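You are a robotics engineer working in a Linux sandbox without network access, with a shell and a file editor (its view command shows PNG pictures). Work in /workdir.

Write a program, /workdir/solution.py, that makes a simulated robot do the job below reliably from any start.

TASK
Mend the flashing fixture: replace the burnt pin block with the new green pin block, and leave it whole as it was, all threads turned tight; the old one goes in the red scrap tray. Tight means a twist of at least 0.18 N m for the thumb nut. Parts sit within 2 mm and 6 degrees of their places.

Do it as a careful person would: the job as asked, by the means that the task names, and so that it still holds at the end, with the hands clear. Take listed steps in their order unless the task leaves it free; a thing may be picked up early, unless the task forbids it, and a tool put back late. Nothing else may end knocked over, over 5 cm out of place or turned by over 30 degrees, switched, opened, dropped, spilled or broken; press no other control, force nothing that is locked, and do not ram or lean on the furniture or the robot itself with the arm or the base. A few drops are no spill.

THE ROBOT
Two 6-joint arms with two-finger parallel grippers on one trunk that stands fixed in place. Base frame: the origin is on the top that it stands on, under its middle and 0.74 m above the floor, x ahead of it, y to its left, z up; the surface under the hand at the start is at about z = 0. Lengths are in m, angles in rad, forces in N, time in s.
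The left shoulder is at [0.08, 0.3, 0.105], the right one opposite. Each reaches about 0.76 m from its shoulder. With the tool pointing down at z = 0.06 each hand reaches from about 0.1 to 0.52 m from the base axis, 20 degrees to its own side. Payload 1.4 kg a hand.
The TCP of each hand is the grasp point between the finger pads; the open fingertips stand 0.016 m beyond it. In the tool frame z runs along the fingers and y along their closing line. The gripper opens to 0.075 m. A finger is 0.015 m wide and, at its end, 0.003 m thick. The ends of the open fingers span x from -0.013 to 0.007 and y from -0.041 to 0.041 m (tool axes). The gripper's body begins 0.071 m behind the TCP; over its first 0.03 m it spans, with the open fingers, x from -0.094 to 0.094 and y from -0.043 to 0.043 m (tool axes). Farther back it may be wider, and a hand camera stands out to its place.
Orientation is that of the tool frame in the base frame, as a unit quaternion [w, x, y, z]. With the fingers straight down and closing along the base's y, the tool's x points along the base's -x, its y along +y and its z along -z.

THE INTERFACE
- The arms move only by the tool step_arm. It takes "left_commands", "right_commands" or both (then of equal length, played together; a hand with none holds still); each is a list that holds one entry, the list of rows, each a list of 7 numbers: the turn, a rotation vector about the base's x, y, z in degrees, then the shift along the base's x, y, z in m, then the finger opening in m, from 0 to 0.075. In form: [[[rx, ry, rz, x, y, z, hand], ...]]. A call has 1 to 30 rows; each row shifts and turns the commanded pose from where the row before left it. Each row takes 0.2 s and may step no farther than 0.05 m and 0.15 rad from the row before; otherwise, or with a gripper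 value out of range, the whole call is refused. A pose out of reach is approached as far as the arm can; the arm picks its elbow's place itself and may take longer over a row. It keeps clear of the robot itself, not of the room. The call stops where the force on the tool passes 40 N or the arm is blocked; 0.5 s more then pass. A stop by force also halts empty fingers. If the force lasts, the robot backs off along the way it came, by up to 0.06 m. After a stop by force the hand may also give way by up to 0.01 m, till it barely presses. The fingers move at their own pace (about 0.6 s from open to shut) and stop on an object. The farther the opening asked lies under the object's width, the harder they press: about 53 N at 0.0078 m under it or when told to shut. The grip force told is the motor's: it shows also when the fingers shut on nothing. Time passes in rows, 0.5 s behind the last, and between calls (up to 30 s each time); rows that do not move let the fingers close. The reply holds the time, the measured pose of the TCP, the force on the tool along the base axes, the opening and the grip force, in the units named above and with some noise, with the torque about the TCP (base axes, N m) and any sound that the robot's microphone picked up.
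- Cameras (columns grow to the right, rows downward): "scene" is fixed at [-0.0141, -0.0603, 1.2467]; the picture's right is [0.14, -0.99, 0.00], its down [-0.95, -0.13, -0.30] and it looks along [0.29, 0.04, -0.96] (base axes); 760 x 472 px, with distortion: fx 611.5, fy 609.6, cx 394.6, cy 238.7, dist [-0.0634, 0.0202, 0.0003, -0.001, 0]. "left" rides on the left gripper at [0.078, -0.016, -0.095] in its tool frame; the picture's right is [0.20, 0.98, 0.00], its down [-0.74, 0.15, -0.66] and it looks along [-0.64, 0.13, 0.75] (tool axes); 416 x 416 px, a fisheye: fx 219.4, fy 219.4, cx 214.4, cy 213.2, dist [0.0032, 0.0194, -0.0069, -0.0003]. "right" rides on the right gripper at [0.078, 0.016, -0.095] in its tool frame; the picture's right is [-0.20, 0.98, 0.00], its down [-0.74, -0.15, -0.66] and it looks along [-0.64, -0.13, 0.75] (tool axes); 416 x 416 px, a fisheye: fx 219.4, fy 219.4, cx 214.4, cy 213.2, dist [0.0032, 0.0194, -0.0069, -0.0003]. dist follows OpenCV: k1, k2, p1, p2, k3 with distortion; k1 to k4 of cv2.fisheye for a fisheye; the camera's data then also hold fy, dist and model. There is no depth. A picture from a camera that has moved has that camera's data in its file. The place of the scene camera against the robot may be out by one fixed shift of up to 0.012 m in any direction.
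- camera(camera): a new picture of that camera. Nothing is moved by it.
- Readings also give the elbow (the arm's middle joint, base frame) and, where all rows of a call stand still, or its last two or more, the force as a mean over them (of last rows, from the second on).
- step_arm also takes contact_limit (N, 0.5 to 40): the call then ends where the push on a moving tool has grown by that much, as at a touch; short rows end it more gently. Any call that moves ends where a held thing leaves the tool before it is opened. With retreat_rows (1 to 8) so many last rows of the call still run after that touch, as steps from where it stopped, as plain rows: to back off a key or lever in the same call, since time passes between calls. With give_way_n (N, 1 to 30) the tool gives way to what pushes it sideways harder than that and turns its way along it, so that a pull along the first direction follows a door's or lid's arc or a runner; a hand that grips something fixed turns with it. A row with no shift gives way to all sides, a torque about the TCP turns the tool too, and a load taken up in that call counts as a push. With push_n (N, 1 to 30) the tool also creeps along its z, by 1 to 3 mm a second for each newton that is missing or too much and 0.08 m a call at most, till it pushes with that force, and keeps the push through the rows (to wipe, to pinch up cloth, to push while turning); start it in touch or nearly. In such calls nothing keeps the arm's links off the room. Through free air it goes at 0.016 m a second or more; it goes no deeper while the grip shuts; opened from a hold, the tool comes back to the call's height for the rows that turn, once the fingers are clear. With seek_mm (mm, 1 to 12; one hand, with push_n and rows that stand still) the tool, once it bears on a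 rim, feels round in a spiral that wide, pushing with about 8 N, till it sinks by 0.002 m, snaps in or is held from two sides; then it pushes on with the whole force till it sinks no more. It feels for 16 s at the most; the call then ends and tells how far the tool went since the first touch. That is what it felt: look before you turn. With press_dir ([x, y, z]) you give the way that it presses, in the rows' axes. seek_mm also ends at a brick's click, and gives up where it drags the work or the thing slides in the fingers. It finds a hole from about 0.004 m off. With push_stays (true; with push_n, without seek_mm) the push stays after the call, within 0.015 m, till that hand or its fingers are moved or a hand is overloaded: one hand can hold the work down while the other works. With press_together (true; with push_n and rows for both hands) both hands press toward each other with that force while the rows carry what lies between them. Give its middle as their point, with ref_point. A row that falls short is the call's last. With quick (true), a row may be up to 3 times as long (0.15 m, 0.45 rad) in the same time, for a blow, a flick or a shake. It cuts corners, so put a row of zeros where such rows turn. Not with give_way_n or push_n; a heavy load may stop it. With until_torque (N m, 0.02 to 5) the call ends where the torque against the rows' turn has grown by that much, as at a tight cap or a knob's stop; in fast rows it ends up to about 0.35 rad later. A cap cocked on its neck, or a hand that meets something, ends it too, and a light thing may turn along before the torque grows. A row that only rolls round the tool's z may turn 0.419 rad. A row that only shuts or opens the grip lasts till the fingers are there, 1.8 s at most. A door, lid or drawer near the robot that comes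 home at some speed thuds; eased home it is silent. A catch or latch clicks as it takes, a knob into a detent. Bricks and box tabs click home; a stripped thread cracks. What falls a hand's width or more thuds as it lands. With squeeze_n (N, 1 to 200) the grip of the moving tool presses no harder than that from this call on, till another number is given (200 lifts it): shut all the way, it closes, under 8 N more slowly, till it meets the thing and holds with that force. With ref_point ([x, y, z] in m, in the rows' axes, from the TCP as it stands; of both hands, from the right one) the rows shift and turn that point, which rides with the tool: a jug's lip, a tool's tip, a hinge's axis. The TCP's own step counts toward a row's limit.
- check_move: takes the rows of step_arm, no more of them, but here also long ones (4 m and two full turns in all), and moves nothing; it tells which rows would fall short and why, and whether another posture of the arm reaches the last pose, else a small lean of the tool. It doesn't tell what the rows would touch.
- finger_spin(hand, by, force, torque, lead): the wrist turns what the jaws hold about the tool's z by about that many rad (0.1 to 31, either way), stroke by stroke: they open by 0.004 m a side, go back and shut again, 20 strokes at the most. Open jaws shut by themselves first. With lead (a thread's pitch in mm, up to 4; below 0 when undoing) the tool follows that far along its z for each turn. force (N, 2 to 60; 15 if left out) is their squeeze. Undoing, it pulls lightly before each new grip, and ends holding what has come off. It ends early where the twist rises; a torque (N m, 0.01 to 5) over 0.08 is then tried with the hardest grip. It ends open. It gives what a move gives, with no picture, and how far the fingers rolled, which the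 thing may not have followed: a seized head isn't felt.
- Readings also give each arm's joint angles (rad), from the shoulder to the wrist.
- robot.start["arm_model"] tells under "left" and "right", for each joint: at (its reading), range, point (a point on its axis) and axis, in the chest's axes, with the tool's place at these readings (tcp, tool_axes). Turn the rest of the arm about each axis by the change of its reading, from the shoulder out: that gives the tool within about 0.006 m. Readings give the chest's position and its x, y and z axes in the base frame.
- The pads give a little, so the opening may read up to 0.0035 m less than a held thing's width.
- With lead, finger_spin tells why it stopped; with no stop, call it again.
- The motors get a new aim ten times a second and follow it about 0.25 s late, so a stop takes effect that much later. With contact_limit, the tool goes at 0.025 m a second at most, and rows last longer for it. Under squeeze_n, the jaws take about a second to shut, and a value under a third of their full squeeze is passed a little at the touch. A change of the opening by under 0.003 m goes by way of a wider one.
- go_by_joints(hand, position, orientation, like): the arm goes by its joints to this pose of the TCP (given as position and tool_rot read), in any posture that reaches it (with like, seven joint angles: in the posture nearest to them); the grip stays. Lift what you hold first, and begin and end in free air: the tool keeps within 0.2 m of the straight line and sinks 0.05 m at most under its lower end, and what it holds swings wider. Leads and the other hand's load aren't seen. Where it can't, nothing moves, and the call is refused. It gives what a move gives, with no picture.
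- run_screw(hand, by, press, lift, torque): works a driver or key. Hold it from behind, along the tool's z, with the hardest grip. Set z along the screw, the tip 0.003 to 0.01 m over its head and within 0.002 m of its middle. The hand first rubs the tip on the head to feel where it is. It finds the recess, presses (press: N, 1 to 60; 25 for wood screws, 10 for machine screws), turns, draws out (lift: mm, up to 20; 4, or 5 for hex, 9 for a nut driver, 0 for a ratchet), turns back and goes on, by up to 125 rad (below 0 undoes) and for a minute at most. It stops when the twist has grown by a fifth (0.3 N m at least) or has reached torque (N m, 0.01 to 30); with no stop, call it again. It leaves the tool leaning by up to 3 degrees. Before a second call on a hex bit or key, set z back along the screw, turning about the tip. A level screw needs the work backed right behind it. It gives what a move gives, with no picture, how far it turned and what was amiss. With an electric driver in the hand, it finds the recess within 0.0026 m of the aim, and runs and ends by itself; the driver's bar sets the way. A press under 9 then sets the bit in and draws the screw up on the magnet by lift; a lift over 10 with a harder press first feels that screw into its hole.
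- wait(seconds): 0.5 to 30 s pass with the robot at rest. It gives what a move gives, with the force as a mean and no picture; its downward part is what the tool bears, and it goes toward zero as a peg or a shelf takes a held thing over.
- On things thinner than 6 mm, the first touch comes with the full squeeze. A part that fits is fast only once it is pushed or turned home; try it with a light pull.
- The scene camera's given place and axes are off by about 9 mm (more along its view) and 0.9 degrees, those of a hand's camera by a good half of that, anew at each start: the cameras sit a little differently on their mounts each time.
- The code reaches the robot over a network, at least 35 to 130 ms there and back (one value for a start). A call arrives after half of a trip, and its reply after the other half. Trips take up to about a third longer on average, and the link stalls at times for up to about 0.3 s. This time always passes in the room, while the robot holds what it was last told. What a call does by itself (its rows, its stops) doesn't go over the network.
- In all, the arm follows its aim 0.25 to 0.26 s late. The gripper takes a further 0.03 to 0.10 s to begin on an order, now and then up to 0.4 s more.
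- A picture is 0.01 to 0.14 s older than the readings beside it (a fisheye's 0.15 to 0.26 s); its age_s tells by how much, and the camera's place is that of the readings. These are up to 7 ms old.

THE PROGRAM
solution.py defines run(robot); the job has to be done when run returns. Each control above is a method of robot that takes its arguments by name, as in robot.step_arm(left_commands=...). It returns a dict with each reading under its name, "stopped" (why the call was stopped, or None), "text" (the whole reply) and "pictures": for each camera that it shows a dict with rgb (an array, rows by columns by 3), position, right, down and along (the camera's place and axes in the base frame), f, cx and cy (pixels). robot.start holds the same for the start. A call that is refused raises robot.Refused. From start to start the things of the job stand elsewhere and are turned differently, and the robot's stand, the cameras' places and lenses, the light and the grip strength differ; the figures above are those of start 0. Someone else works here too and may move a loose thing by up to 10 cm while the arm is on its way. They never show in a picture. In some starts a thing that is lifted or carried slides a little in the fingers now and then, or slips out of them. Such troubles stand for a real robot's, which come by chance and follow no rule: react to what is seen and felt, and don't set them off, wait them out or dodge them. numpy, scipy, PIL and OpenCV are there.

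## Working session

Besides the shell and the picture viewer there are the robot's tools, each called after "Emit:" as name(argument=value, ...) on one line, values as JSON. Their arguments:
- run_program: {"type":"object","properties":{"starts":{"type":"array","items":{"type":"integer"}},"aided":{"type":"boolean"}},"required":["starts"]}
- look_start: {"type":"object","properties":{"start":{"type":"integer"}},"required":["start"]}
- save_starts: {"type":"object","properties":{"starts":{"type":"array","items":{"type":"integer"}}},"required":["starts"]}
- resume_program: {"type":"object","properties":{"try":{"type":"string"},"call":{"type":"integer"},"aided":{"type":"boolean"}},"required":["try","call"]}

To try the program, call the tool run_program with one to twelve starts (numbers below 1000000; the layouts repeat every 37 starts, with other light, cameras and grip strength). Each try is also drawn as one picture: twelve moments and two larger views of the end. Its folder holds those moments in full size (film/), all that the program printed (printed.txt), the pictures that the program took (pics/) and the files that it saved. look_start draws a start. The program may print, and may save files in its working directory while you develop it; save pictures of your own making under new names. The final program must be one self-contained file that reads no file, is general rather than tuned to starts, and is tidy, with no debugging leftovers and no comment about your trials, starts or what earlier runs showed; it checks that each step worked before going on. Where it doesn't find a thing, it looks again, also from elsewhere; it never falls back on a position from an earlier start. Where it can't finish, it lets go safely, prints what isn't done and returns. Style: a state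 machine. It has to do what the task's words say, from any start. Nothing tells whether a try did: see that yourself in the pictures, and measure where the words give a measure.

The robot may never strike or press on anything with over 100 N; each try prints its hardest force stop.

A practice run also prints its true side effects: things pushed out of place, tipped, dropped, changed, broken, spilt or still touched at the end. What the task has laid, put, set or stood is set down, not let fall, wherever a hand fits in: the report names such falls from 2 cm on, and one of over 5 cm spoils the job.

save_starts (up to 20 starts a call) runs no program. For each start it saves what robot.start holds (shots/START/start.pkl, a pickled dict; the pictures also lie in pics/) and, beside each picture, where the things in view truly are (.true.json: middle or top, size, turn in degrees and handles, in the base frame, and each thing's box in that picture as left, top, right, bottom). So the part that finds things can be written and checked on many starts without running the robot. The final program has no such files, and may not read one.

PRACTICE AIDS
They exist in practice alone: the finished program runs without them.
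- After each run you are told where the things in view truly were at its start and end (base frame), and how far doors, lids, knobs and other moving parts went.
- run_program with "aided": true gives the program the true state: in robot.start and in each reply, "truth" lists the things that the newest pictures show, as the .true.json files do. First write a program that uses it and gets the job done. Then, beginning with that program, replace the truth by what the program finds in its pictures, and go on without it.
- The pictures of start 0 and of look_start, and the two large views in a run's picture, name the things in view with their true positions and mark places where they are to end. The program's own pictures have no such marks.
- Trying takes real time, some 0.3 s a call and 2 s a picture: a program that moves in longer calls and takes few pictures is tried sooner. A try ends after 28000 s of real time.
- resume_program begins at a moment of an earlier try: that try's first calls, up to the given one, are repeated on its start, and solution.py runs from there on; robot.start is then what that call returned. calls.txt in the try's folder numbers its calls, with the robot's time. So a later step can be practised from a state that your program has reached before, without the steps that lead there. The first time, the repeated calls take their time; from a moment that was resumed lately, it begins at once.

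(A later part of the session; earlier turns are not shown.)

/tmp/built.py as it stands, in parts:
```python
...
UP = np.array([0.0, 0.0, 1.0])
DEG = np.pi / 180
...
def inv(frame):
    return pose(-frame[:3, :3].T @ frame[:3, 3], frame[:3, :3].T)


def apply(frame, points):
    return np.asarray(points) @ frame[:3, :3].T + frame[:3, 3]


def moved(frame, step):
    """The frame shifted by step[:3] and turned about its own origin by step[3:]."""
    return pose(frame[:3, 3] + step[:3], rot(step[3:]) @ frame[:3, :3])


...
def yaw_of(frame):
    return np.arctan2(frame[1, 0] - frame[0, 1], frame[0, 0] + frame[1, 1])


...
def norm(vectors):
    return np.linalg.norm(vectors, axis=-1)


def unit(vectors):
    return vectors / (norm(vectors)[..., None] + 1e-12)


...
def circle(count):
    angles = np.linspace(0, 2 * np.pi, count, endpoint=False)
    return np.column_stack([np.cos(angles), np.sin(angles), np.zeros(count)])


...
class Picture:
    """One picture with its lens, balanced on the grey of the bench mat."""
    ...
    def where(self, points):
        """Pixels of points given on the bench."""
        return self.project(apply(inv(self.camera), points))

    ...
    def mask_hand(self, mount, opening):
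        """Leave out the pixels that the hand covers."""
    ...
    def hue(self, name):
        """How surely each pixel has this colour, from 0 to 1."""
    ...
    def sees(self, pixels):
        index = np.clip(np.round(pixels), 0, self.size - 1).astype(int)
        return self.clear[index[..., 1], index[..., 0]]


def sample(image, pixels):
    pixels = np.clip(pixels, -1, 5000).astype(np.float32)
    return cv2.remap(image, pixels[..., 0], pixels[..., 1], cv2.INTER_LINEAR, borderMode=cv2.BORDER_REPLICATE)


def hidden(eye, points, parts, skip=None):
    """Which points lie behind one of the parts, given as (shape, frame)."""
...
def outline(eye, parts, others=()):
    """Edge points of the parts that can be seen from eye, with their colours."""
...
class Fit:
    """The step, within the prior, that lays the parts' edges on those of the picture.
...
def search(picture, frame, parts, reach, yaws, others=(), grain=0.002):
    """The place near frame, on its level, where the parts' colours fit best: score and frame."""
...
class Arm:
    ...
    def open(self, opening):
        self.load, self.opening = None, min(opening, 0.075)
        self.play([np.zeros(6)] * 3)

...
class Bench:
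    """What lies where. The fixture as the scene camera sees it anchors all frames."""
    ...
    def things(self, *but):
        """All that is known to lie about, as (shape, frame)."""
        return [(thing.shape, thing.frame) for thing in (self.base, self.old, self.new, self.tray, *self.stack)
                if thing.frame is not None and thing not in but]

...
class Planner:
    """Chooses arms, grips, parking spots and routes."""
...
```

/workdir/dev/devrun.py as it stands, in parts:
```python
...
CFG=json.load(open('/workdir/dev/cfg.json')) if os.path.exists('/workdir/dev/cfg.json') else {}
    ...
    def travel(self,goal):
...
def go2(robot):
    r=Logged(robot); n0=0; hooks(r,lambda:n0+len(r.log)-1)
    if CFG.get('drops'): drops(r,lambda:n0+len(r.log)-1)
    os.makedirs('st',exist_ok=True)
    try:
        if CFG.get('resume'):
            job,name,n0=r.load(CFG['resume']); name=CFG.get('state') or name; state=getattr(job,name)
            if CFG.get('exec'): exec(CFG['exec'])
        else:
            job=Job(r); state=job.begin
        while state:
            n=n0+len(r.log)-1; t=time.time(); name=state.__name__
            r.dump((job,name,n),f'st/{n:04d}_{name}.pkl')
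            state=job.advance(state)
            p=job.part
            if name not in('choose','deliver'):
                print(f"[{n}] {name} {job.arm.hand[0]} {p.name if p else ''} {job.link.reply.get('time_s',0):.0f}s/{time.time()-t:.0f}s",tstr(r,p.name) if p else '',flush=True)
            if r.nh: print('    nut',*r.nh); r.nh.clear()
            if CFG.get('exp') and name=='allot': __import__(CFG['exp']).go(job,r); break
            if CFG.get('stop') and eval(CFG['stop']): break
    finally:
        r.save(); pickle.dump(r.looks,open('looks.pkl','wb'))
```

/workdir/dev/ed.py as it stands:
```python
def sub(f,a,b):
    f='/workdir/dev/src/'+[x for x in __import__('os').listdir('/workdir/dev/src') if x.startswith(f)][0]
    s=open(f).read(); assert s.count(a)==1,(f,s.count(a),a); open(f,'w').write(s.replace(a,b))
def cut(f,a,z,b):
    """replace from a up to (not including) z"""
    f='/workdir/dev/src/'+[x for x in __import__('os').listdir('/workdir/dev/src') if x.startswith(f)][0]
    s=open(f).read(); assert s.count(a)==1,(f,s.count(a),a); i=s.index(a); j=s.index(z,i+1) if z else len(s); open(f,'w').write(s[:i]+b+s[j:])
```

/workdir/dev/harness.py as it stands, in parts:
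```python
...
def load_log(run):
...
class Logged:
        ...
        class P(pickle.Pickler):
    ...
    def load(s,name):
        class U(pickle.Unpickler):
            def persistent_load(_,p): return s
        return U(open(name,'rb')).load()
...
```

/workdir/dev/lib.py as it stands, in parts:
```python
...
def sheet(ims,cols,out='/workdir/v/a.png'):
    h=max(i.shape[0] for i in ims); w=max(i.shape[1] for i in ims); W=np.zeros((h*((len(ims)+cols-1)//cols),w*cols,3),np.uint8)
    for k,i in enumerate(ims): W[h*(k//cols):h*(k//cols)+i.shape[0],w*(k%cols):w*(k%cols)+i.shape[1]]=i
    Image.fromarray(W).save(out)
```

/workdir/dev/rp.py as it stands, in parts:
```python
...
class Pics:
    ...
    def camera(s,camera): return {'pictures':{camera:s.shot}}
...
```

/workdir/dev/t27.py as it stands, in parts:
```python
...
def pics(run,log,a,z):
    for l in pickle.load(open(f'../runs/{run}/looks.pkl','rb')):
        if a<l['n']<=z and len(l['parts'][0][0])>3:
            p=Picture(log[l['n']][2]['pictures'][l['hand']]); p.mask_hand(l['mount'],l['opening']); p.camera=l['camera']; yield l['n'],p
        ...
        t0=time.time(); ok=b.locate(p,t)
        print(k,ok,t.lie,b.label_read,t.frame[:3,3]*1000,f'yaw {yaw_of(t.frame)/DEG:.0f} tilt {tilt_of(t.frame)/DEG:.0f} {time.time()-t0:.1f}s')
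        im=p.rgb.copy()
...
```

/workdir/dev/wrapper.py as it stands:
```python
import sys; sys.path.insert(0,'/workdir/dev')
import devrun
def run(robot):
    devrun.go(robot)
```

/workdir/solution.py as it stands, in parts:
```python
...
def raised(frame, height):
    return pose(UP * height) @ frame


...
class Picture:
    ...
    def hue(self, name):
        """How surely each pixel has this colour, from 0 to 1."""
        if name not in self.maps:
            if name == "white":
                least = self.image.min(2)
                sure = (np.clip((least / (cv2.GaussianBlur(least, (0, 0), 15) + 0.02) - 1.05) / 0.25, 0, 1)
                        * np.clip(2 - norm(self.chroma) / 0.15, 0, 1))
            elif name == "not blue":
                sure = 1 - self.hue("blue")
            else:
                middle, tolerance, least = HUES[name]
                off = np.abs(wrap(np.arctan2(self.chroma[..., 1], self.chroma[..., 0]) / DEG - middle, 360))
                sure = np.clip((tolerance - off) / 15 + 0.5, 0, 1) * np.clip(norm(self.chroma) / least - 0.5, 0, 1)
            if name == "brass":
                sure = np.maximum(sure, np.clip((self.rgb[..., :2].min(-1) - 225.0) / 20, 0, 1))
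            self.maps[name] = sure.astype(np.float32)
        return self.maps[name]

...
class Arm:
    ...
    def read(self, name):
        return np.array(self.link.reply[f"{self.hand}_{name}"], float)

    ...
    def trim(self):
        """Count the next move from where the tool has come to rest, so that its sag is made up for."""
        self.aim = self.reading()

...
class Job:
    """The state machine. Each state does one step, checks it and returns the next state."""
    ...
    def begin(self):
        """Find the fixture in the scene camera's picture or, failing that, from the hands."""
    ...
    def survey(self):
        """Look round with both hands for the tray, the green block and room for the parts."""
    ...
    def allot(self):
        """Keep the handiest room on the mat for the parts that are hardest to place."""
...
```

View /workdir/v/a.png

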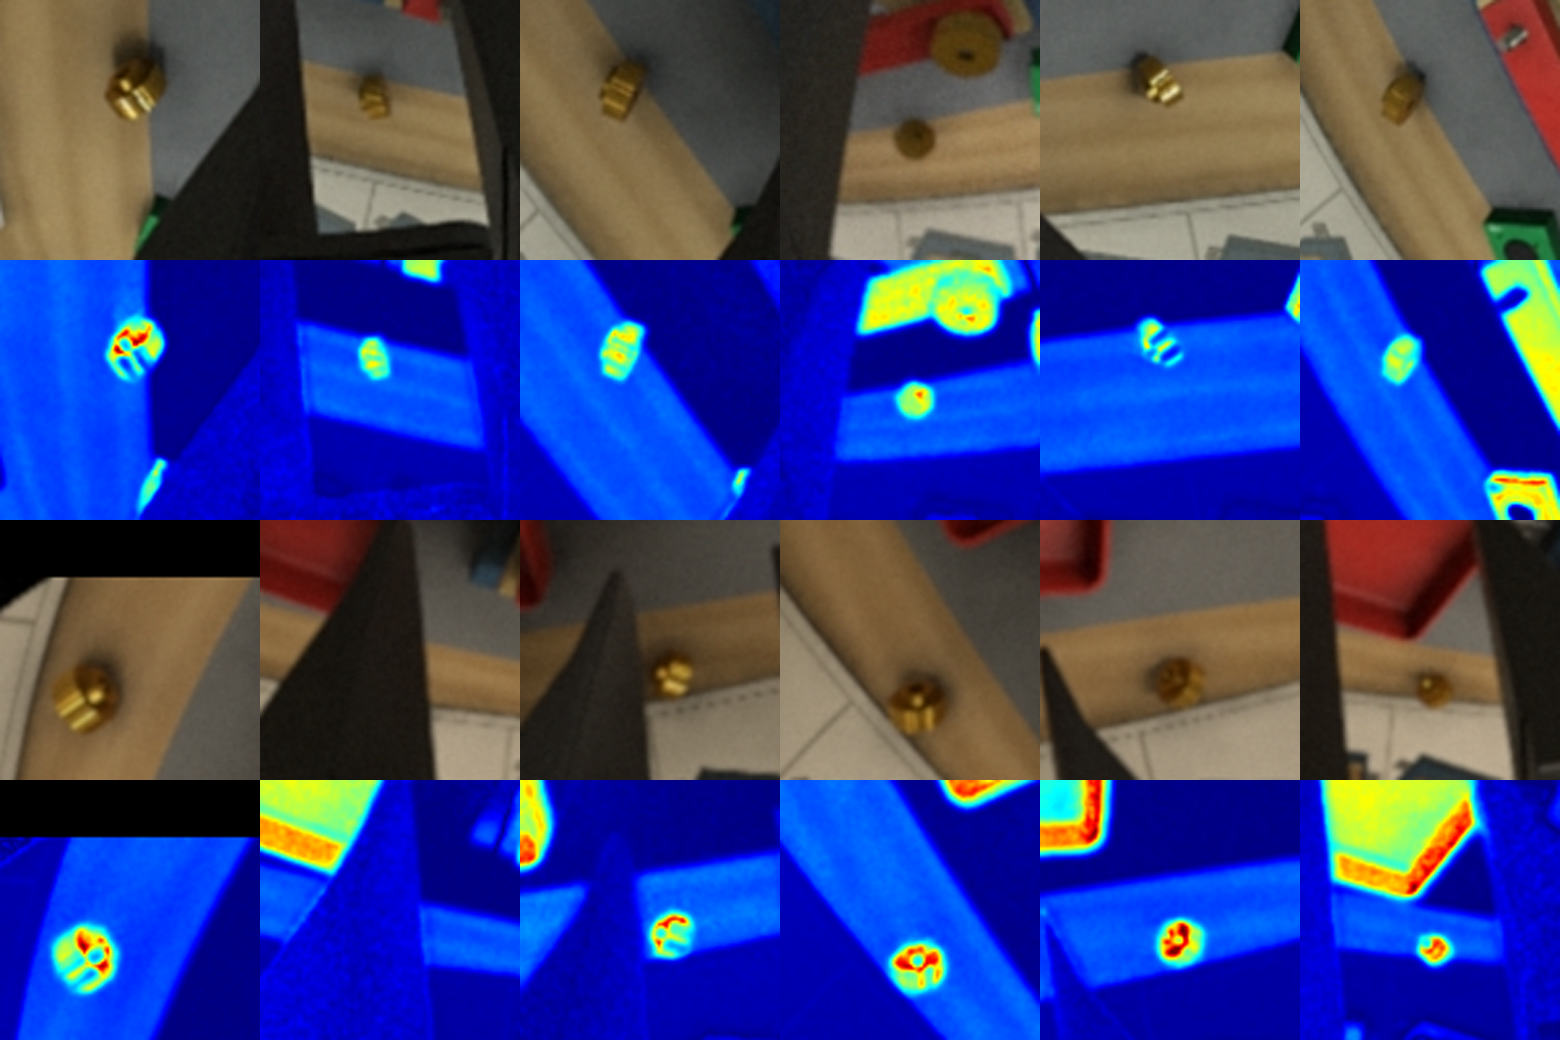

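```bash
cd /workdir/dev; cat > ws.py <<'E'
from lib import *
from harness import *
from t27 import pics
import glob
for run in sorted(glob.glob('../runs/046_*')):
    run=run.split('/')[-1]; log=load_log('../runs/'+run)
    class R: start=log[0][2]; Refused=Exception
    f=sorted(glob.glob(f'../runs/{run}/st/*_allot.pkl'))[0]; job,_,n=Logged(R).load(f); b=job.bench
    W=[];P=[];N=[]
    for k,p in pics(run,log,0,n):
        sat=norm(p.chroma); ang=np.arctan2(p.chroma[...,1],p.chroma[...,0])/DEG; eye=p.camera[:3,3]
        def get(pts,others):
            px=p.where(pts); ok=p.sees(px)&~hidden(eye,pts+unit(eye-pts)*.003,others)
            return np.column_stack([sample(x.astype(np.float32),px[None])[0][ok] for x in (sat,p.image[...,1],ang)])
        W.append(get(b.base.frame[:3,3]+np.array([[x,y,0] for x in (.128,.134,.14) for y in np.arange(-.25,.14,.005)]),b.things()))
        P.append(get(apply(b.plate.frame,[[x,y,.006] for x in (-.021,.021) for y in np.arange(-.06,.06,.004)]),b.things(b.plate)))
        for nut in b.nuts: N.append(get(apply(nut.frame,np.vstack([circle(20)*r+UP*.014 for r in (.007,.01)])),b.things(nut)))
    s=run[4:]
    for name,X in (('W',W),('P',P),('N',N)):
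        X=np.vstack(X); X=X[(X[:,0]>.25)&(X[:,2]<-30)&(X[:,2]>-110)] if name=='W' else X
        q=np.percentile(X,[5,50,97],axis=0); s+=f' | {name} s{q[0,0]:.2f},{q[1,0]:.2f},{q[2,0]:.2f} g{q[0,1]:.1f},{q[1,1]:.1f},{q[2,1]:.1f}'
    print(s)
E
python3 ws.py
```

```text
start126 | W s0.37,0.41,0.46 g0.6,1.0,1.4 | P s0.36,0.43,0.50 g0.6,1.1,1.5 | N s0.91,1.10,1.37 g0.2,0.6,1.0
start127 | W s0.32,0.40,0.45 g0.6,1.0,1.4 | P s0.36,0.43,0.49 g0.6,1.1,1.7 | N s0.95,1.08,1.27 g0.2,0.6,1.0
start128 | W s0.36,0.41,0.47 g0.7,0.9,1.3 | P s0.35,0.41,0.46 g0.7,1.2,1.6 | N s0.88,1.02,1.27 g0.3,0.7,1.1
start129 | W s0.39,0.42,0.49 g0.7,1.1,1.4 | P s0.36,0.44,0.54 g0.6,1.1,1.5 | N s1.01,1.19,1.39 g0.3,0.6,1.0
start130 | W s0.35,0.41,0.46 g0.6,0.9,1.3 | P s0.37,0.43,0.49 g0.6,1.2,1.5 | N s0.95,1.05,1.23 g0.2,0.7,0.9
start131 | W s0.38,0.42,0.48 g0.6,1.1,1.4 | P s0.35,0.43,0.51 g0.7,1.2,1.5 | N s1.00,1.11,1.33 g0.2,0.7,1.1
start132 | W s0.37,0.41,0.47 g0.7,1.1,1.3 | P s0.35,0.42,0.50 g0.6,1.1,1.5 | N s0.94,1.10,1.29 g0.3,0.7,0.9
start133 | W s0.27,0.36,0.49 g0.6,0.9,1.2 | P s0.37,0.43,0.50 g0.7,1.1,1.5 | N s0.94,1.11,1.34 g0.3,0.7,0.9
start134 | W s0.36,0.42,0.47 g0.6,1.0,1.3 | P s0.36,0.43,0.51 g0.6,1.2,1.6 | N s0.97,1.09,1.31 g0.2,0.7,1.0
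start135 | W s0.38,0.42,0.47 g0.7,1.1,1.4 | P s0.34,0.42,0.50 g0.6,1.1,1.6 | N s0.97,1.07,1.25 g0.2,0.6,1.1
start136 | W s0.39,0.43,0.49 g0.7,1.1,1.5 | P s0.36,0.43,0.51 g0.7,1.2,1.5 | N s1.00,1.15,1.40 g0.2,0.7,1.0
start137 | W s0.39,0.43,0.48 g0.7,1.1,1.4 | P s0.37,0.44,0.54 g0.6,1.1,1.5 | N s0.99,1.14,1.34 g0.3,0.7,0.9
```

```bash
cd /workdir/dev; cat > ws2.py <<'E'
from lib import *
from harness import *
import glob
def variants(p):
    old=p.hue('brass').copy(); sat=norm(p.chroma); g=cv2.GaussianBlur(p.image[...,1],(0,0),.7)
    strong=np.clip((sat-.52)/.16,0,1); blown=np.clip((p.rgb[...,:2].min(-1)-225.)/20,0,1)
    a=np.maximum(old*np.maximum(strong,np.clip((g-1.6)/.3,0,1)),blown)
    pale=((old>.5)&(sat<.58)&(g<1.8)).astype(np.uint8); pale=cv2.morphologyEx(pale,cv2.MORPH_OPEN,np.ones((5,5)))
    n,l,s,_=cv2.connectedComponentsWithStats(pale); big=(np.maximum(s[:,2],s[:,3])>45); big[0]=False
    wood=cv2.dilate(big[l].astype(np.uint8),np.ones((5,5)))
    b=np.maximum(old*np.maximum(strong,1-wood),blown)
    return [x.astype(np.float32) for x in (old,a,b)]
rows=[]
for run in sorted(glob.glob('../runs/046_*'))[int(sys.argv[1])::4]:
    log=load_log(run)
    for l in pickle.load(open(run+'/looks.pkl','rb'))[::2]:
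        if len(l['parts'][0][0])<4: continue
        p=None; allp=list(l['parts'])+list(l['others'])
        for k,(shape,frame) in enumerate(allp):
            if shape[0].hue!='brass' or norm(frame[:3,3]-l['camera'][:3,3])>.22: continue
            if p is None:
                p=Picture(log[l['n']][2]['pictures'][l['hand']]); p.mask_hand(l['mount'],l['opening']); p.camera=l['camera']; V=variants(p)
            others=allp[:k]+allp[k+1:]; r=[frame[2,3]]
            for v in V:
                p.maps['brass']=v
                f=Fit(p,lambda s:inv(p.camera)@moved(frame,s),Bench.LEVEL,[(shape,np.eye(4))],[(s,inv(frame)@at) for s,at in others])
                r+=[f.quality*(f.count>=30),search(p,frame,[(shape,np.eye(4))],.006,[0],others)[0]]
            if r[1]>.6: rows.append(r)
R=np.array(rows)
for name,m in (('mat',R[:,0]<.005),('up',R[:,0]>=.005)):
    X=R[m]; print(name,len(X),'mean',X[:,1:].mean(0).round(3),'q<.6',(X[:,1::2]<.6).sum(0),'qdrop>.1',((X[:,1:2]-X[:,1::2])>.1).sum(0),'score<.45',(X[:,2::2]<.45).sum(0))
E
(python3 ws2.py 0 & python3 ws2.py 1; wait)
```

```text
mat 47 mean [0.95 0.95 0.95 0.94 0.95 0.95] q<.6 [0 0 0] qdrop>.1 [0 0 0] score<.45 [0 0 0]
up 59 mean [0.92 0.76 0.92 0.89 0.92 0.88] q<.6 [0 0 0] qdrop>.1 [0 0 0] score<.45 [1 0 0]
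mat 67 mean [0.91 0.95 0.9  0.95 0.91 0.95] q<.6 [0 0 0] qdrop>.1 [0 0 0] score<.45 [0 0 0]
up 59 mean [0.94 0.81 0.94 0.91 0.94 0.9 ] q<.6 [0 0 0] qdrop>.1 [0 0 0] score<.45 [0 0 0]
```

```bash
cd /workdir/dev; cat > ws3.py <<'E'
from lib import *
from harness import *
import glob
def variants(p,hue):
    old=p.hue(hue).copy(); sat=norm(p.chroma); g=cv2.GaussianBlur(p.image[...,1],(0,0),.7)
    pale=np.clip((.68-sat)/.16,0,1); blown=np.clip((p.rgb[...,:2].min(-1)-225.)/20,0,1)*(hue=='brass')
    out=[old]
    for lo in (.4,.3): out.append(np.maximum(old*(1-pale*np.clip((1.9-g)/.3,0,1)*np.clip((g-lo)/.2,0,1)),blown))
    return [x.astype(np.float32) for x in out]
rows=[]
for run in sorted(glob.glob('../runs/046_*'))[int(sys.argv[1])::4]:
    log=load_log(run)
    for l in pickle.load(open(run+'/looks.pkl','rb'))[::2]:
        if len(l['parts'][0][0])<4 or l['parts'][0][0][0].hue!='blue': continue
        p=None; allp=list(l['parts'])+list(l['others'])
        for k,(shape,frame) in enumerate(allp):
            hue=shape[0].hue
            if hue not in('brown','tape') or norm(frame[:3,3]-l['camera'][:3,3])>.22: continue
            p=Picture(log[l['n']][2]['pictures'][l['hand']]); p.mask_hand(l['mount'],l['opening']); p.camera=l['camera']; V=variants(p,hue)
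            others=allp[:k]+allp[k+1:]; r=[hue=='brown',frame[2,3]]
            for v in V:
                p.maps[hue]=v
                f=Fit(p,lambda s:inv(p.camera)@moved(frame,s),Bench.LEVEL,[(shape,np.eye(4))],[(s,inv(frame)@at) for s,at in others])
                r+=[f.quality*(f.count>=30),search(p,frame,[(shape,np.eye(4))],.006,[0],others)[0]]
            if r[2]>.6: rows.append(r)
R=np.array(rows)
for h in (1,0):
  for name,m in (('mat',R[:,1]<.005),('up',R[:,1]>=.005)):
    X=R[m&(R[:,0]==h)][:,1:]; print('brown' if h else 'tape',name,len(X),'mean',X[:,1:].mean(0).round(3),'q<.6',(X[:,1::2]<.6).sum(0),'qdrop>.1',((X[:,1:2]-X[:,1::2])>.1).sum(0),'score<.45',(X[:,2::2]<.45).sum(0))
E
(python3 ws3.py 0 & python3 ws3.py 1; wait)
```

```text
brown mat 11 mean [0.91 0.83 0.91 0.64 0.91 0.53] q<.6 [0 0 0] qdrop>.1 [0 0 0] score<.45 [0 4 4]
brown up 12 mean [0.88 0.95 0.83 0.78 0.83 0.69] q<.6 [0 1 1] qdrop>.1 [0 2 3] score<.45 [0 0 1]
tape mat 9 mean [0.87 0.72 0.87 0.66 0.87 0.66] q<.6 [0 0 0] qdrop>.1 [0 0 0] score<.45 [0 0 0]
tape up 27 mean [0.91 0.71 0.91 0.73 0.91 0.73] q<.6 [0 0 0] qdrop>.1 [0 0 0] score<.45 [0 0 0]
brown mat 12 mean [0.91 0.89 0.91 0.8  0.9  0.74] q<.6 [0 0 0] qdrop>.1 [0 0 0] score<.45 [0 0 0]
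brown up 12 mean [0.86 0.93 0.82 0.85 0.83 0.8 ] q<.6 [0 0 0] qdrop>.1 [0 2 2] score<.45 [0 0 0]
tape mat 28 mean [0.93 0.69 0.92 0.64 0.92 0.64] q<.6 [0 0 0] qdrop>.1 [0 0 0] score<.45 [1 2 2]
tape up 25 mean [0.91 0.63 0.91 0.65 0.91 0.66] q<.6 [0 0 0] qdrop>.1 [0 0 0] score<.45 [1 1 1]
```

```bash
cd /workdir/dev; python3 - <<'E'
from ed import *
sub('c','''            if name == "brass":
                sure = np.maximum(sure, np.clip((self.rgb[..., :2].min(-1) - 225.0) / 20, 0, 1))
''','''            if name == "brass":  # deeper in colour than wood, or else glinting
                sure *= np.clip(np.maximum((norm(self.chroma) - 0.52) / 0.16, (self.image[..., 1] - 1.6) / 0.3), 0, 1)
                sure = np.maximum(sure, np.clip((self.rgb[..., :2].min(-1) - 225.0) / 20, 0, 1))
''')
s=open('devrun.py').read()
s=s.replace('''        else:
            job=Job(r); state=job.begin
''','''        elif CFG.get('graft'):
            now=r.start; r.start=pickle.load(open(CFG['graft'],'rb')); job=Job(r); job.link.reply=robot.wait(seconds=.5)
            for a in job.arms: a.trim(); a.opening=float(a.read('opening'))
            for a in job.arms: job.arm=a; job.travel(a.home)
            job.begin(); job.survey(); job.allot(); nut=job.part=eval(CFG['lost'])
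            nut.seated=nut.tight=False; nut.handled=True; nut.frame=raised(nut.frame,.02); state=job.find
        else:
            job=Job(r); state=job.begin
''')
open('devrun.py','w').write(s)
E
cat harness.py | head -50; cp wrapper.py ../solution.py
echo '{"graft":"/workdir/shots/592002/start.pkl","lost":"job.bench.nuts[1]","stop":"job.part is job.bench.nuts[0] or sum(job.troubles.values())>=5 or max(job.visits.values())>=8"}' > cfg.json
```

```text
"""Development wrapper: logs every call, and can replay a log."""
import pickle,os
def load_log(run):
    import glob,numpy as np
    from PIL import Image
    log=pickle.load(open(run+'/log.pkl','rb')); cams=[(k['camera'],r) for n,k,r in log if n=='camera']
    fs=sorted(glob.glob(run+'/pics/*.png'),key=lambda f:int(os.path.basename(f).split('_')[0])); fs=fs[len(fs)-len(cams):]
    for f,(c,r) in zip(fs,cams):
        assert f.endswith(c+'.png'),(f,c)
        if r['pictures'][c]['rgb'] is None: r['pictures'][c]['rgb']=np.asarray(Image.open(f).convert('RGB'))
    return log
class Logged:
    def __init__(s,robot):
        s.robot=robot; s.start=robot.start; s.Refused=robot.Refused; s.log=[('start',{},robot.start)]
    def __getattr__(s,name):
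        if name.startswith('__'): raise AttributeError(name)
        def f(**k):
            r=getattr(s.robot,name)(**k); q=r
            if name=='camera':
                q=dict(r,pictures={c:dict(p,rgb=None) for c,p in r['pictures'].items()})
            s.log.append((name,k,q)); return r
        return f
    def save(s): pickle.dump(s.log,open('log.pkl','wb'))
    def truth(s,name):
        for e in s.log[::-1]:
            t=e[-1].get('truth')
            if t:
                t=[x for x in (t['things'] if isinstance(t,dict) else t) if x['name']==name and 'centre' in x]
                if t: return t
    def dump(s,obj,name):
        class P(pickle.Pickler):
            def persistent_id(_,o): return 'robot' if o is s else None
        with open(name,'wb') as f: P(f).dump(obj)
    def load(s,name):
        class U(pickle.Unpickler):
            def persistent_load(_,p): return s
        return U(open(name,'rb')).load()
class Replay:
    """Plays a log back, whatever is asked."""
    class Refused(Exception): pass
    def __init__(s,path): s.log=load_log(os.path.dirname(path)); s.start=s.log[0][2]; s.i=0
    def __getattr__(s,name):
        if name.startswith('__'): raise AttributeError(name)
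        def f(**k):
            s.i+=1; assert s.log[s.i][0]==name,(s.i,name,s.log[s.i][0]); return s.log[s.i][2]
        return f
```

Emit:
save_starts(starts=[592002,370000])

```text
shots/592002: start.pkl, pics/000_scene.true.json, pics/000_right.true.json, pics/000_left.true.json
shots/370000: start.pkl, pics/000_scene.true.json, pics/000_right.true.json, pics/000_left.true.json
```

Emit:
resume_program(try="048_start592002", call=118, aided=true)

```text
start 592002: the program crashed; ended at 284 s after 2 calls; force stops 0; side effects: none; picture: runs/050_start592002/film.png
truly, at the start (base frame, m): green pin block middle [0.399, 0.057, 0.009], turned -17.0 degrees; nest plate middle [0.3, -0.01, 0.037], turned -90.0 degrees; reference board middle [0.3, -0.01, 0.041], turned -90.0 degrees; red bridge middle [0.3, -0.01, 0.05], turned -90.0 degrees; thumb nut middle [0.3, 0.046, 0.066], turned -90.0 degrees; thumb nut middle [0.3, -0.066, 0.066], turned -90.0 degrees; burnt pin block middle [0.3, -0.01, 0.027], turned -90.0 degrees; red scrap tray top [0.211, -0.201, 0.004], turned -88.0 degrees; white plug middle [0.351, 0.291, 0.005], turned -90.0 degrees; blue plug middle [0.348, 0.345, 0.005], turned -90.0 degrees; white plug middle [0.351, 0.245, 0.005], turned -90.0 degrees; docked watch head middle [0.469, 0.42, 0.051], turned -20.0 degrees; blue plug middle [0.347, 0.391, 0.005], turned -90.0 degrees; red plug middle [0.348, 0.445, 0.005], turned -90.0 degrees; white lead middle [0.229, 0.268, 0.002]; blue lead middle [0.229, 0.368, 0.002]
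truly, at the end (base frame, m): green pin block middle [0.399, 0.057, 0.009], turned -17.0 degrees; nest plate middle [0.3, -0.01, 0.037], turned -90.0 degrees; red bridge middle [0.3, -0.01, 0.05], turned -90.0 degrees; thumb nut middle [0.417, -0.054, 0.013], turned 34.0 degrees; red scrap tray top [0.211, -0.201, 0.004], turned -88.0 degrees; white lead middle [0.229, 0.268, 0.002]; white plug middle [0.351, 0.245, 0.005], turned -90.0 degrees; white plug middle [0.351, 0.291, 0.005], turned -90.0 degrees; blue lead middle [0.229, 0.368, 0.002]; fixture leaflet middle [0.597, -0.127, 0.133], turned -95.0 degrees; blue plug middle [0.348, 0.345, 0.005], turned -90.0 degrees; red scrap tray middle [0.211, -0.201, 0.014], turned -88.0 degrees; blue plug middle [0.347, 0.391, 0.005], turned -90.0 degrees; red lead middle [0.229, 0.468, 0.002]; red plug middle [0.348, 0.445, 0.005], turned -90.0 degrees; red plug middle [0.347, 0.491, 0.005], turned -90.0 degrees
During handling of the above exception, another exception occurred:

Traceback (most recent call last):
lib.Trouble: step_arm was refused: 0.0751 is not a number from 0 to 0.075

Traceback (most recent call last):
  File "/tmp/built.py", line 688, in call
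    self.reply = getattr(self.robot, name)(**arguments)
                 ~~~~~~~~~~~~~~~~~~~~~~~~~^^^^^^^^^^^^^
  File "/workdir/dev/harness.py", line 18, in f
    r=getattr(s.robot,name)(**k); q=r
Refused: 0.0751 is not a number from 0 to 0.075

During handling of the above exception, another exception occurred:

Traceback (most recent call last):
  File "solution.py", line 4, in run
    devrun.go(robot)
    ~~~~~~~~~^^^^^^^
  File "/workdir/dev/devrun.py", line 58, in go
    try: go2(robot)
         ~~~^^^^^^^
  File "/workdir/dev/devrun.py", line 74, in go2
    for a in job.arms: job.arm=a; job.travel(a.home)
                                  ~~~~~~~~~~^^^^^^^^
  File "/tmp/built.py", line 1548, in travel
    self.arm.move(*self.planner.route(self.arm, goal))
    ~~~~~~~~~~~~~^^^^^^^^^^^^^^^^^^^^^^^^^^^^^^^^^^^^^
  File "/tmp/built.py", line 888, in move
    why = self.try_move(*tools, **options)
  File "/tmp/built.py", line 885, in try_move
    return self.play(self.steps([self.reading_for(tool) for tool in tools], pace) + [np.zeros(6)], **options)
           ~~~~~~~~~^^^^^^^^^^^^^^^^^^^^^^^^^^^^^^^^^^^^^^^^^^^^^^^^^^^^^^^^^^^^^^^^^^^^^^^^^^^^^^^^^^^^^^^^^
  File "/tmp/built.py", line 870, in play
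    reply = self.call("step_arm", **self.rows(steps[first:first + 30]), **options)
  File "/tmp/built.py", line 857, in call
    reply = self.link.call(name, **arguments)
  File "/tmp/built.py", line 690, in call
    raise Trouble(f"{name} was refused: {refusal}")
lib.Trouble: step_arm was refused: 0.0751 is not a number from 0 to 0.075
```

```bash
cd /workdir/dev; sed -i "s/a.opening=float(a.read('opening'))/a.opening=min(.075,float(a.read('opening')))/" devrun.py
```

```text
(no output)
```

Emit:
resume_program(try="048_start592002", call=118, aided=true)

```text
start 592002: the program ran to its end; ended at 329 s after 26 calls; force stops 0; side effects: none; picture: runs/051_start592002/film.png
truly, at the start (base frame, m): green pin block middle [0.399, 0.057, 0.009], turned -17.0 degrees; nest plate middle [0.3, -0.01, 0.037], turned -90.0 degrees; reference board middle [0.3, -0.01, 0.041], turned -90.0 degrees; red bridge middle [0.3, -0.01, 0.05], turned -90.0 degrees; thumb nut middle [0.3, 0.046, 0.066], turned -90.0 degrees; thumb nut middle [0.3, -0.066, 0.066], turned -90.0 degrees; burnt pin block middle [0.3, -0.01, 0.027], turned -90.0 degrees; red scrap tray top [0.211, -0.201, 0.004], turned -88.0 degrees; white plug middle [0.351, 0.291, 0.005], turned -90.0 degrees; blue plug middle [0.348, 0.345, 0.005], turned -90.0 degrees; white plug middle [0.351, 0.245, 0.005], turned -90.0 degrees; docked watch head middle [0.469, 0.42, 0.051], turned -20.0 degrees; blue plug middle [0.347, 0.391, 0.005], turned -90.0 degrees; red plug middle [0.348, 0.445, 0.005], turned -90.0 degrees; white lead middle [0.229, 0.268, 0.002]; blue lead middle [0.229, 0.368, 0.002]
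truly, at the end (base frame, m): green pin block middle [0.399, 0.057, 0.009], turned -17.0 degrees; nest plate middle [0.3, -0.01, 0.037], turned -90.0 degrees; reference board middle [0.3, -0.01, 0.041], turned -90.0 degrees; red bridge middle [0.3, -0.01, 0.05], turned -90.0 degrees; thumb nut middle [0.3, 0.046, 0.066], turned -90.0 degrees; thumb nut middle [0.417, -0.054, 0.013], turned 34.0 degrees; burnt pin block middle [0.3, -0.01, 0.027], turned -90.0 degrees; red scrap tray top [0.211, -0.201, 0.004], turned -88.0 degrees; white plug middle [0.351, 0.291, 0.005], turned -90.0 degrees; docked watch head middle [0.469, 0.42, 0.051], turned -20.0 degrees; white lead middle [0.229, 0.268, 0.002]; fixture leaflet middle [0.597, -0.127, 0.133], turned -95.0 degrees; red scrap tray middle [0.211, -0.201, 0.014], turned -88.0 degrees; wiring chart middle [0.637, 0.518, 0.144], turned -90.0 degrees
```

```bash
cd /workdir; cut -c1-150 runs/051_start592002/trace.txt; sed -i 's/592002/370000/' dev/cfg.json
```

```text
[22] find r right thumb nut 323s/7s [300.0, 46.0, 66.0] y-90.0 t0 [417.0, -54.0, 13.0] y34.0 t90
```

Emit:
resume_program(try="048_start370000", call=70, aided=true)

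```text
start 370000: the program ran to its end; ended at 215 s after 28 calls; force stops 0; side effects: none; picture: runs/052_start370000/film.png
truly, at the start (base frame, m): green pin block middle [0.375, 0.138, 0.009], turned 143.0 degrees; nest plate middle [0.35, -0.01, 0.037], turned -90.0 degrees; reference board middle [0.35, -0.01, 0.041], turned -90.0 degrees; red bridge middle [0.35, -0.01, 0.05], turned -90.0 degrees; thumb nut middle [0.35, 0.046, 0.066], turned -90.0 degrees; thumb nut middle [0.35, -0.066, 0.066], turned -90.0 degrees; burnt pin block middle [0.35, -0.01, 0.027], turned -90.0 degrees; red scrap tray top [0.369, -0.185, 0.004], turned -98.0 degrees; white plug middle [0.401, 0.291, 0.005], turned -90.0 degrees; blue plug middle [0.398, 0.345, 0.005], turned -90.0 degrees; white plug middle [0.401, 0.245, 0.005], turned -90.0 degrees; blue plug middle [0.397, 0.391, 0.005], turned -90.0 degrees; red scrap tray middle [0.369, -0.185, 0.014], turned -98.0 degrees; white lead middle [0.279, 0.268, 0.002]; blue lead middle [0.279, 0.368, 0.002]; docked watch head middle [0.519, 0.42, 0.051], turned -20.0 degrees
truly, at the end (base frame, m): green pin block middle [0.375, 0.138, 0.009], turned 143.0 degrees; nest plate middle [0.35, -0.01, 0.037], turned -90.0 degrees; reference board middle [0.35, -0.01, 0.041], turned -90.0 degrees; red bridge middle [0.35, -0.01, 0.05], turned -90.0 degrees; thumb nut middle [0.35, 0.046, 0.066], turned -90.0 degrees; thumb nut middle [0.498, -0.1, 0.013], turned -39.0 degrees; burnt pin block middle [0.35, -0.01, 0.027], turned -90.0 degrees; red scrap tray top [0.369, -0.185, 0.004], turned -98.0 degrees; red scrap tray middle [0.369, -0.185, 0.014], turned -98.0 degrees; white lead middle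 [0.279, 0.268, 0.002]; docked watch head middle [0.519, 0.42, 0.051], turned -20.0 degrees; fixture leaflet middle [0.615, -0.011, 0.133], turned -84.0 degrees; wiring chart middle [0.687, 0.518, 0.144], turned -90.0 degrees
```

```bash
cd /workdir; cut -c1-150 runs/052_start370000/trace.txt
```

```text
[22] find r right thumb nut 210s/12s [350.0, 46.0, 66.0] y-90.0 t0 [498.0, -100.0, 13.0] y-39.0 t90
```

```bash
cd /workdir/dev; python3 - <<'E'
s=open('devrun.py').read()
s=s.replace("state=job.find\n","state=job.find\n            Bench.due=lambda b:[nut]; ch=Planner.choose_hold; Planner.choose_hold=lambda p,part,g:ch(p,part,True)\n")
open('devrun.py','w').write(s)
E
echo '{"graft":"/workdir/shots/370000/start.pkl","lost":"job.bench.nuts[1]","stop":"(name==\"check\" and job.part.lie==0 and job.part.frame[2,3]==0 and job.part.frame[0,3]<.42) or sum(job.troubles.values())>=5 or max(job.visits.values())>=8"}' > cfg.json
```

```text
(no output)
```

Emit:
resume_program(try="048_start370000", call=70, aided=true)

```text
start 370000: the program ran to its end; ended at 348 s after 109 calls; force stops 0; side effects: none; picture: runs/053_start370000/film.png
truly, at the start (base frame, m): green pin block middle [0.375, 0.138, 0.009], turned 143.0 degrees; nest plate middle [0.35, -0.01, 0.037], turned -90.0 degrees; reference board middle [0.35, -0.01, 0.041], turned -90.0 degrees; red bridge middle [0.35, -0.01, 0.05], turned -90.0 degrees; thumb nut middle [0.35, 0.046, 0.066], turned -90.0 degrees; thumb nut middle [0.35, -0.066, 0.066], turned -90.0 degrees; burnt pin block middle [0.35, -0.01, 0.027], turned -90.0 degrees; red scrap tray top [0.369, -0.185, 0.004], turned -98.0 degrees; white plug middle [0.401, 0.291, 0.005], turned -90.0 degrees; blue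 plug middle [0.398, 0.345, 0.005], turned -90.0 degrees; white plug middle [0.401, 0.245, 0.005], turned -90.0 degrees; blue plug middle [0.397, 0.391, 0.005], turned -90.0 degrees; red scrap tray middle [0.369, -0.185, 0.014], turned -98.0 degrees; white lead middle [0.279, 0.268, 0.002]; blue lead middle [0.279, 0.368, 0.002]; docked watch head middle [0.519, 0.42, 0.051], turned -20.0 degrees
truly, at the end (base frame, m): green pin block middle [0.375, 0.138, 0.009], turned 143.0 degrees; nest plate middle [0.35, -0.01, 0.037], turned -90.0 degrees; reference board middle [0.35, -0.01, 0.041], turned -90.0 degrees; red bridge middle [0.35, -0.01, 0.05], turned -90.0 degrees; thumb nut middle [0.35, 0.046, 0.066], turned -90.0 degrees; thumb nut middle [0.495, -0.104, 0.013], turned -41.0 degrees; burnt pin block middle [0.35, -0.01, 0.027], turned -90.0 degrees; red scrap tray top [0.369, -0.185, 0.004], turned -98.0 degrees; white plug middle [0.401, 0.291, 0.005], turned -90.0 degrees; blue plug middle [0.398, 0.345, 0.005], turned -90.0 degrees; white plug middle [0.401, 0.245, 0.005], turned -90.0 degrees; red scrap tray middle [0.369, -0.185, 0.014], turned -98.0 degrees; white lead middle [0.279, 0.268, 0.002]; docked watch head middle [0.519, 0.42, 0.051], turned -20.0 degrees; fixture leaflet middle [0.631, -0.008, 0.133], turned -81.0 degrees; wiring chart middle [0.687, 0.518, 0.144], turned -90.0 degrees
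pick, right thumb nut: it does not show under the hand
pick, right thumb nut: it does not show under the hand
grasp, right thumb nut: the fingers do not get to its sides
pick, right thumb nut: it does not show under the hand
```

```bash
cd /workdir; cut -c1-150 runs/053_start370000/trace.txt; sed -i 's/370000/592002/' dev/cfg.json
```

```text
[22] find r right thumb nut 210s/13s [350.0, 46.0, 66.0] y-90.0 t0 [498.0, -100.0, 13.0] y-39.0 t90
[27] pick r right thumb nut 217s/10s [350.0, 46.0, 66.0] y-90.0 t0 [498.0, -100.0, 13.0] y-39.0 t90
pick, right thumb nut: it does not show under the hand
[30] pick r right thumb nut 224s/9s [350.0, 46.0, 66.0] y-90.0 t0 [498.0, -100.0, 13.0] y-39.0 t90
[34] recover r right thumb nut 228s/4s [350.0, 46.0, 66.0] y-90.0 t0 [498.0, -100.0, 13.0] y-39.0 t90
[36] check r right thumb nut 228s/3s [350.0, 46.0, 66.0] y-90.0 t0 [498.0, -100.0, 13.0] y-39.0 t90
pick, right thumb nut: it does not show under the hand
[38] pick r right thumb nut 234s/9s [350.0, 46.0, 66.0] y-90.0 t0 [498.0, -100.0, 13.0] y-39.0 t90
[42] recover r right thumb nut 238s/3s [350.0, 46.0, 66.0] y-90.0 t0 [498.0, -100.0, 13.0] y-39.0 t90
[44] check r right thumb nut 238s/2s [350.0, 46.0, 66.0] y-90.0 t0 [498.0, -100.0, 13.0] y-39.0 t90
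[46] pick r right thumb nut 240s/3s [350.0, 46.0, 66.0] y-90.0 t0 [498.0, -100.0, 13.0] y-39.0 t90
[48] find r right thumb nut 251s/12s [350.0, 46.0, 66.0] y-90.0 t0 [498.0, -100.0, 13.0] y-39.0 t90
[53] pick r right thumb nut 277s/35s [350.0, 46.0, 66.0] y-90.0 t0 [498.0, -100.0, 13.0] y-39.0 t90
grasp, right thumb nut: the fingers do not get to its sides
[67] grasp r right thumb nut 307s/35s [350.0, 46.0, 66.0] y-90.0 t0 [495.0, -104.0, 13.0] y-41.0 t90
[83] recover r right thumb nut 310s/4s [350.0, 46.0, 66.0] y-90.0 t0 [495.0, -104.0, 13.0] y-41.0 t90
[85] check r right thumb nut 310s/2s [350.0, 46.0, 66.0] y-90.0 t0 [495.0, -104.0, 13.0] y-41.0 t90
pick, right thumb nut: it does not show under the hand
[87] pick r right thumb nut 323s/15s [350.0, 46.0, 66.0] y-90.0 t0 [495.0, -104.0, 13.0] y-41.0 t90
[96] recover r right thumb nut 327s/4s [350.0, 46.0, 66.0] y-90.0 t0 [495.0, -104.0, 13.0] y-41.0 t90
[98] check r right thumb nut 327s/2s [350.0, 46.0, 66.0] y-90.0 t0 [495.0, -104.0, 13.0] y-41.0 t90
[100] pick r right thumb nut 337s/12s [350.0, 46.0, 66.0] y-90.0 t0 [495.0, -104.0, 13.0] y-41.0 t90
[103] find r right thumb nut 347s/13s [350.0, 46.0, 66.0] y-90.0 t0 [495.0, -104.0, 13.0] y-41.0 t90
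```

Emit:
resume_program(try="048_start592002", call=118, aided=true)

```text
start 592002: the program ran to its end; ended at 555 s after 139 calls; force stops 0; side effects: none; picture: runs/054_start592002/film.png
truly, at the start (base frame, m): green pin block middle [0.399, 0.057, 0.009], turned -17.0 degrees; nest plate middle [0.3, -0.01, 0.037], turned -90.0 degrees; reference board middle [0.3, -0.01, 0.041], turned -90.0 degrees; red bridge middle [0.3, -0.01, 0.05], turned -90.0 degrees; thumb nut middle [0.3, 0.046, 0.066], turned -90.0 degrees; thumb nut middle [0.3, -0.066, 0.066], turned -90.0 degrees; burnt pin block middle [0.3, -0.01, 0.027], turned -90.0 degrees; red scrap tray top [0.211, -0.201, 0.004], turned -88.0 degrees; white plug middle [0.351, 0.291, 0.005], turned -90.0 degrees; blue plug middle [0.348, 0.345, 0.005], turned -90.0 degrees; white plug middle [0.351, 0.245, 0.005], turned -90.0 degrees; docked watch head middle [0.469, 0.42, 0.051], turned -20.0 degrees; blue plug middle [0.347, 0.391, 0.005], turned -90.0 degrees; red plug middle [0.348, 0.445, 0.005], turned -90.0 degrees; white lead middle [0.229, 0.268, 0.002]; blue lead middle [0.229, 0.368, 0.002]
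truly, at the end (base frame, m): green pin block middle [0.399, 0.057, 0.009], turned -17.0 degrees; nest plate middle [0.3, -0.01, 0.037], turned -90.0 degrees; reference board middle [0.3, -0.01, 0.041], turned -90.0 degrees; red bridge middle [0.3, -0.01, 0.05], turned -90.0 degrees; thumb nut middle [0.3, 0.046, 0.066], turned -90.0 degrees; thumb nut middle [0.344, -0.143, 0.007], turned 66.0 degrees; burnt pin block middle [0.3, -0.01, 0.027], turned -90.0 degrees; red scrap tray top [0.211, -0.201, 0.004], turned -88.0 degrees; white plug middle [0.351, 0.291, 0.005], turned -90.0 degrees; docked watch head middle [0.469, 0.42, 0.051], turned -20.0 degrees; white plug middle [0.351, 0.245, 0.005], turned -90.0 degrees; red scrap tray middle [0.211, -0.201, 0.014], turned -88.0 degrees; white lead middle [0.229, 0.268, 0.002]; fixture leaflet middle [0.597, -0.127, 0.133], turned -95.0 degrees; wiring chart middle [0.637, 0.518, 0.144], turned -90.0 degrees
park, right thumb nut: it slipped out of the fingers
grasp, right thumb nut: the fingers do not get to its sides
```

```bash
cd /workdir; cut -c1-150 runs/054_start592002/trace.txt
```

```text
[22] find r right thumb nut 323s/7s [300.0, 46.0, 66.0] y-90.0 t0 [417.0, -54.0, 13.0] y34.0 t90
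[25] pick r right thumb nut 395s/78s [300.0, 46.0, 66.0] y-90.0 t0 [417.0, -54.0, 13.0] y34.0 t90
[45] grasp r right thumb nut 399s/8s [300.0, 46.0, 66.0] y-90.0 t0 [417.0, -54.0, 20.0] y35.0 t90
park, right thumb nut: it slipped out of the fingers
[48] park r right thumb nut 402s/5s [300.0, 46.0, 66.0] y-90.0 t0 [369.0, -73.0, 13.0] y-155.0 t90
[49] recover r right thumb nut 405s/3s [300.0, 46.0, 66.0] y-90.0 t0 [368.0, -74.0, 13.0] y-155.0 t90
[51] check r right thumb nut 405s/3s [300.0, 46.0, 66.0] y-90.0 t0 [368.0, -74.0, 13.0] y-155.0 t90
[53] pick r right thumb nut 410s/6s [300.0, 46.0, 66.0] y-90.0 t0 [368.0, -74.0, 13.0] y-155.0 t90
[56] pick r right thumb nut 421s/14s [300.0, 46.0, 66.0] y-90.0 t0 [368.0, -74.0, 13.0] y-155.0 t90
grasp, right thumb nut: the fingers do not get to its sides
[64] grasp r right thumb nut 444s/31s [300.0, 46.0, 66.0] y-90.0 t0 [364.0, -74.0, 13.0] y23.0 t90
[76] recover r right thumb nut 447s/3s [300.0, 46.0, 66.0] y-90.0 t0 [364.0, -74.0, 13.0] y23.0 t90
[78] check r right thumb nut 447s/2s [300.0, 46.0, 66.0] y-90.0 t0 [364.0, -74.0, 13.0] y23.0 t90
[80] pick r right thumb nut 470s/32s [300.0, 46.0, 66.0] y-90.0 t0 [364.0, -74.0, 13.0] y23.0 t90
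[94] grasp r right thumb nut 497s/41s [300.0, 46.0, 66.0] y-90.0 t0 [364.0, -72.0, 21.0] y31.0 t87
    [114] lower True z-expected -3.9 xy [-1.06  1.33]
[109] park r right thumb nut 522s/58s [300.0, 46.0, 66.0] y-90.0 t0 [214.0, -116.0, 13.0] y30.0 t90
[117] check r right thumb nut 522s/2s [300.0, 46.0, 66.0] y-90.0 t0 [214.0, -116.0, 13.0] y30.0 t90
[119] pick r right thumb nut 533s/18s [300.0, 46.0, 66.0] y-90.0 t0 [214.0, -116.0, 13.0] y30.0 t90
[126] grasp r right thumb nut 537s/8s [300.0, 46.0, 66.0] y-90.0 t0 [216.0, -114.0, 18.0] y31.0 t90
    [134] lower True z-expected -4.5 xy [1.72 1.88]
[129] park r right thumb nut 555s/35s [300.0, 46.0, 66.0] y-90.0 t0 [344.0, -143.0, 7.0] y66.0 t0
[137] check r right thumb nut 555s/2s [300.0, 46.0, 66.0] y-90.0 t0 [344.0, -143.0, 7.0] y66.0 t0
```

```bash
cd /workdir/dev; cat > t29.py <<'E'
"""t29.py RUN PART : the part's believed pose at each state, and crops of the pictures taken on it"""
from lib import *
from harness import *
from t27 import pics
import glob
run,part=sys.argv[1:3]; a,z=map(int,sys.argv[3:5]); log=load_log('../runs/'+run)
class R: start=log[0][2]; Refused=Exception
S=[]
for f in sorted(glob.glob(f'../runs/{run}/st/*.pkl')):
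    job,name,n=Logged(R).load(f); t=eval('job.bench.'+part)
    if t.frame is None or not a<=n<=z: continue
    S.append((n,t)); g=job.grip
    if name in('pick','grasp'): print(n,name,t.lie,t.frame[:3,3]*1000,f'yaw {yaw_of(t.frame)/DEG:.0f}','grip',g.kind.turn,g.makeshift,f'{g.width*1000:.0f}')
ims=[]
for k,p in pics(run,log,a,z):
    t=[t for n,t in S if n>=k]; t=t[0] if t else S[-1][1]
    q=np.round(p.where(apply(t.frame,t.points).mean(0)[None])[0]).astype(int).clip(0,415); sc=2.2
    im=cv2.resize(np.pad(p.rgb,((50,50),(50,50),(0,0)))[q[1]+5:q[1]+95,q[0]+5:q[0]+95],None,fx=sc,fy=sc,interpolation=cv2.INTER_CUBIC)
    for x in p.where(outline(p.camera[:3,3],[(t.shape,t.frame)])[0]): cv2.circle(im,tuple(np.round((x-q+45.5)*sc-.5).astype(int).tolist()),0,(0,255,255),-1)
    cv2.putText(im,str(k),(3,14),0,.5,(255,255,0),1); ims.append(im)
sheet(ims[:32],8)
E
python3 t29.py 053_start370000 'nuts[1]' 24 103
```

```text
27 pick 1 [ 508.94 -117.95    0.  ] yaw -148 grip 270 True 10
30 pick 1 [ 509.71 -116.62    0.  ] yaw -131 grip 270 True 10
38 pick 1 [ 509.68 -116.79    0.  ] yaw -131 grip 270 True 10
46 pick 1 [ 510.31 -116.55    0.  ] yaw -131 grip 270 True 10
53 pick 1 [ 510.05 -117.51    0.  ] yaw -130 grip 90 True 10
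67 grasp 1 [ 510.34 -117.77    0.  ] yaw -130 grip 90 True 10
87 pick 1 [ 507.1  -121.67    0.  ] yaw -132 grip 90 True 10
100 pick 1 [ 506.99 -122.82    0.  ] yaw -133 grip 270 True 10
```

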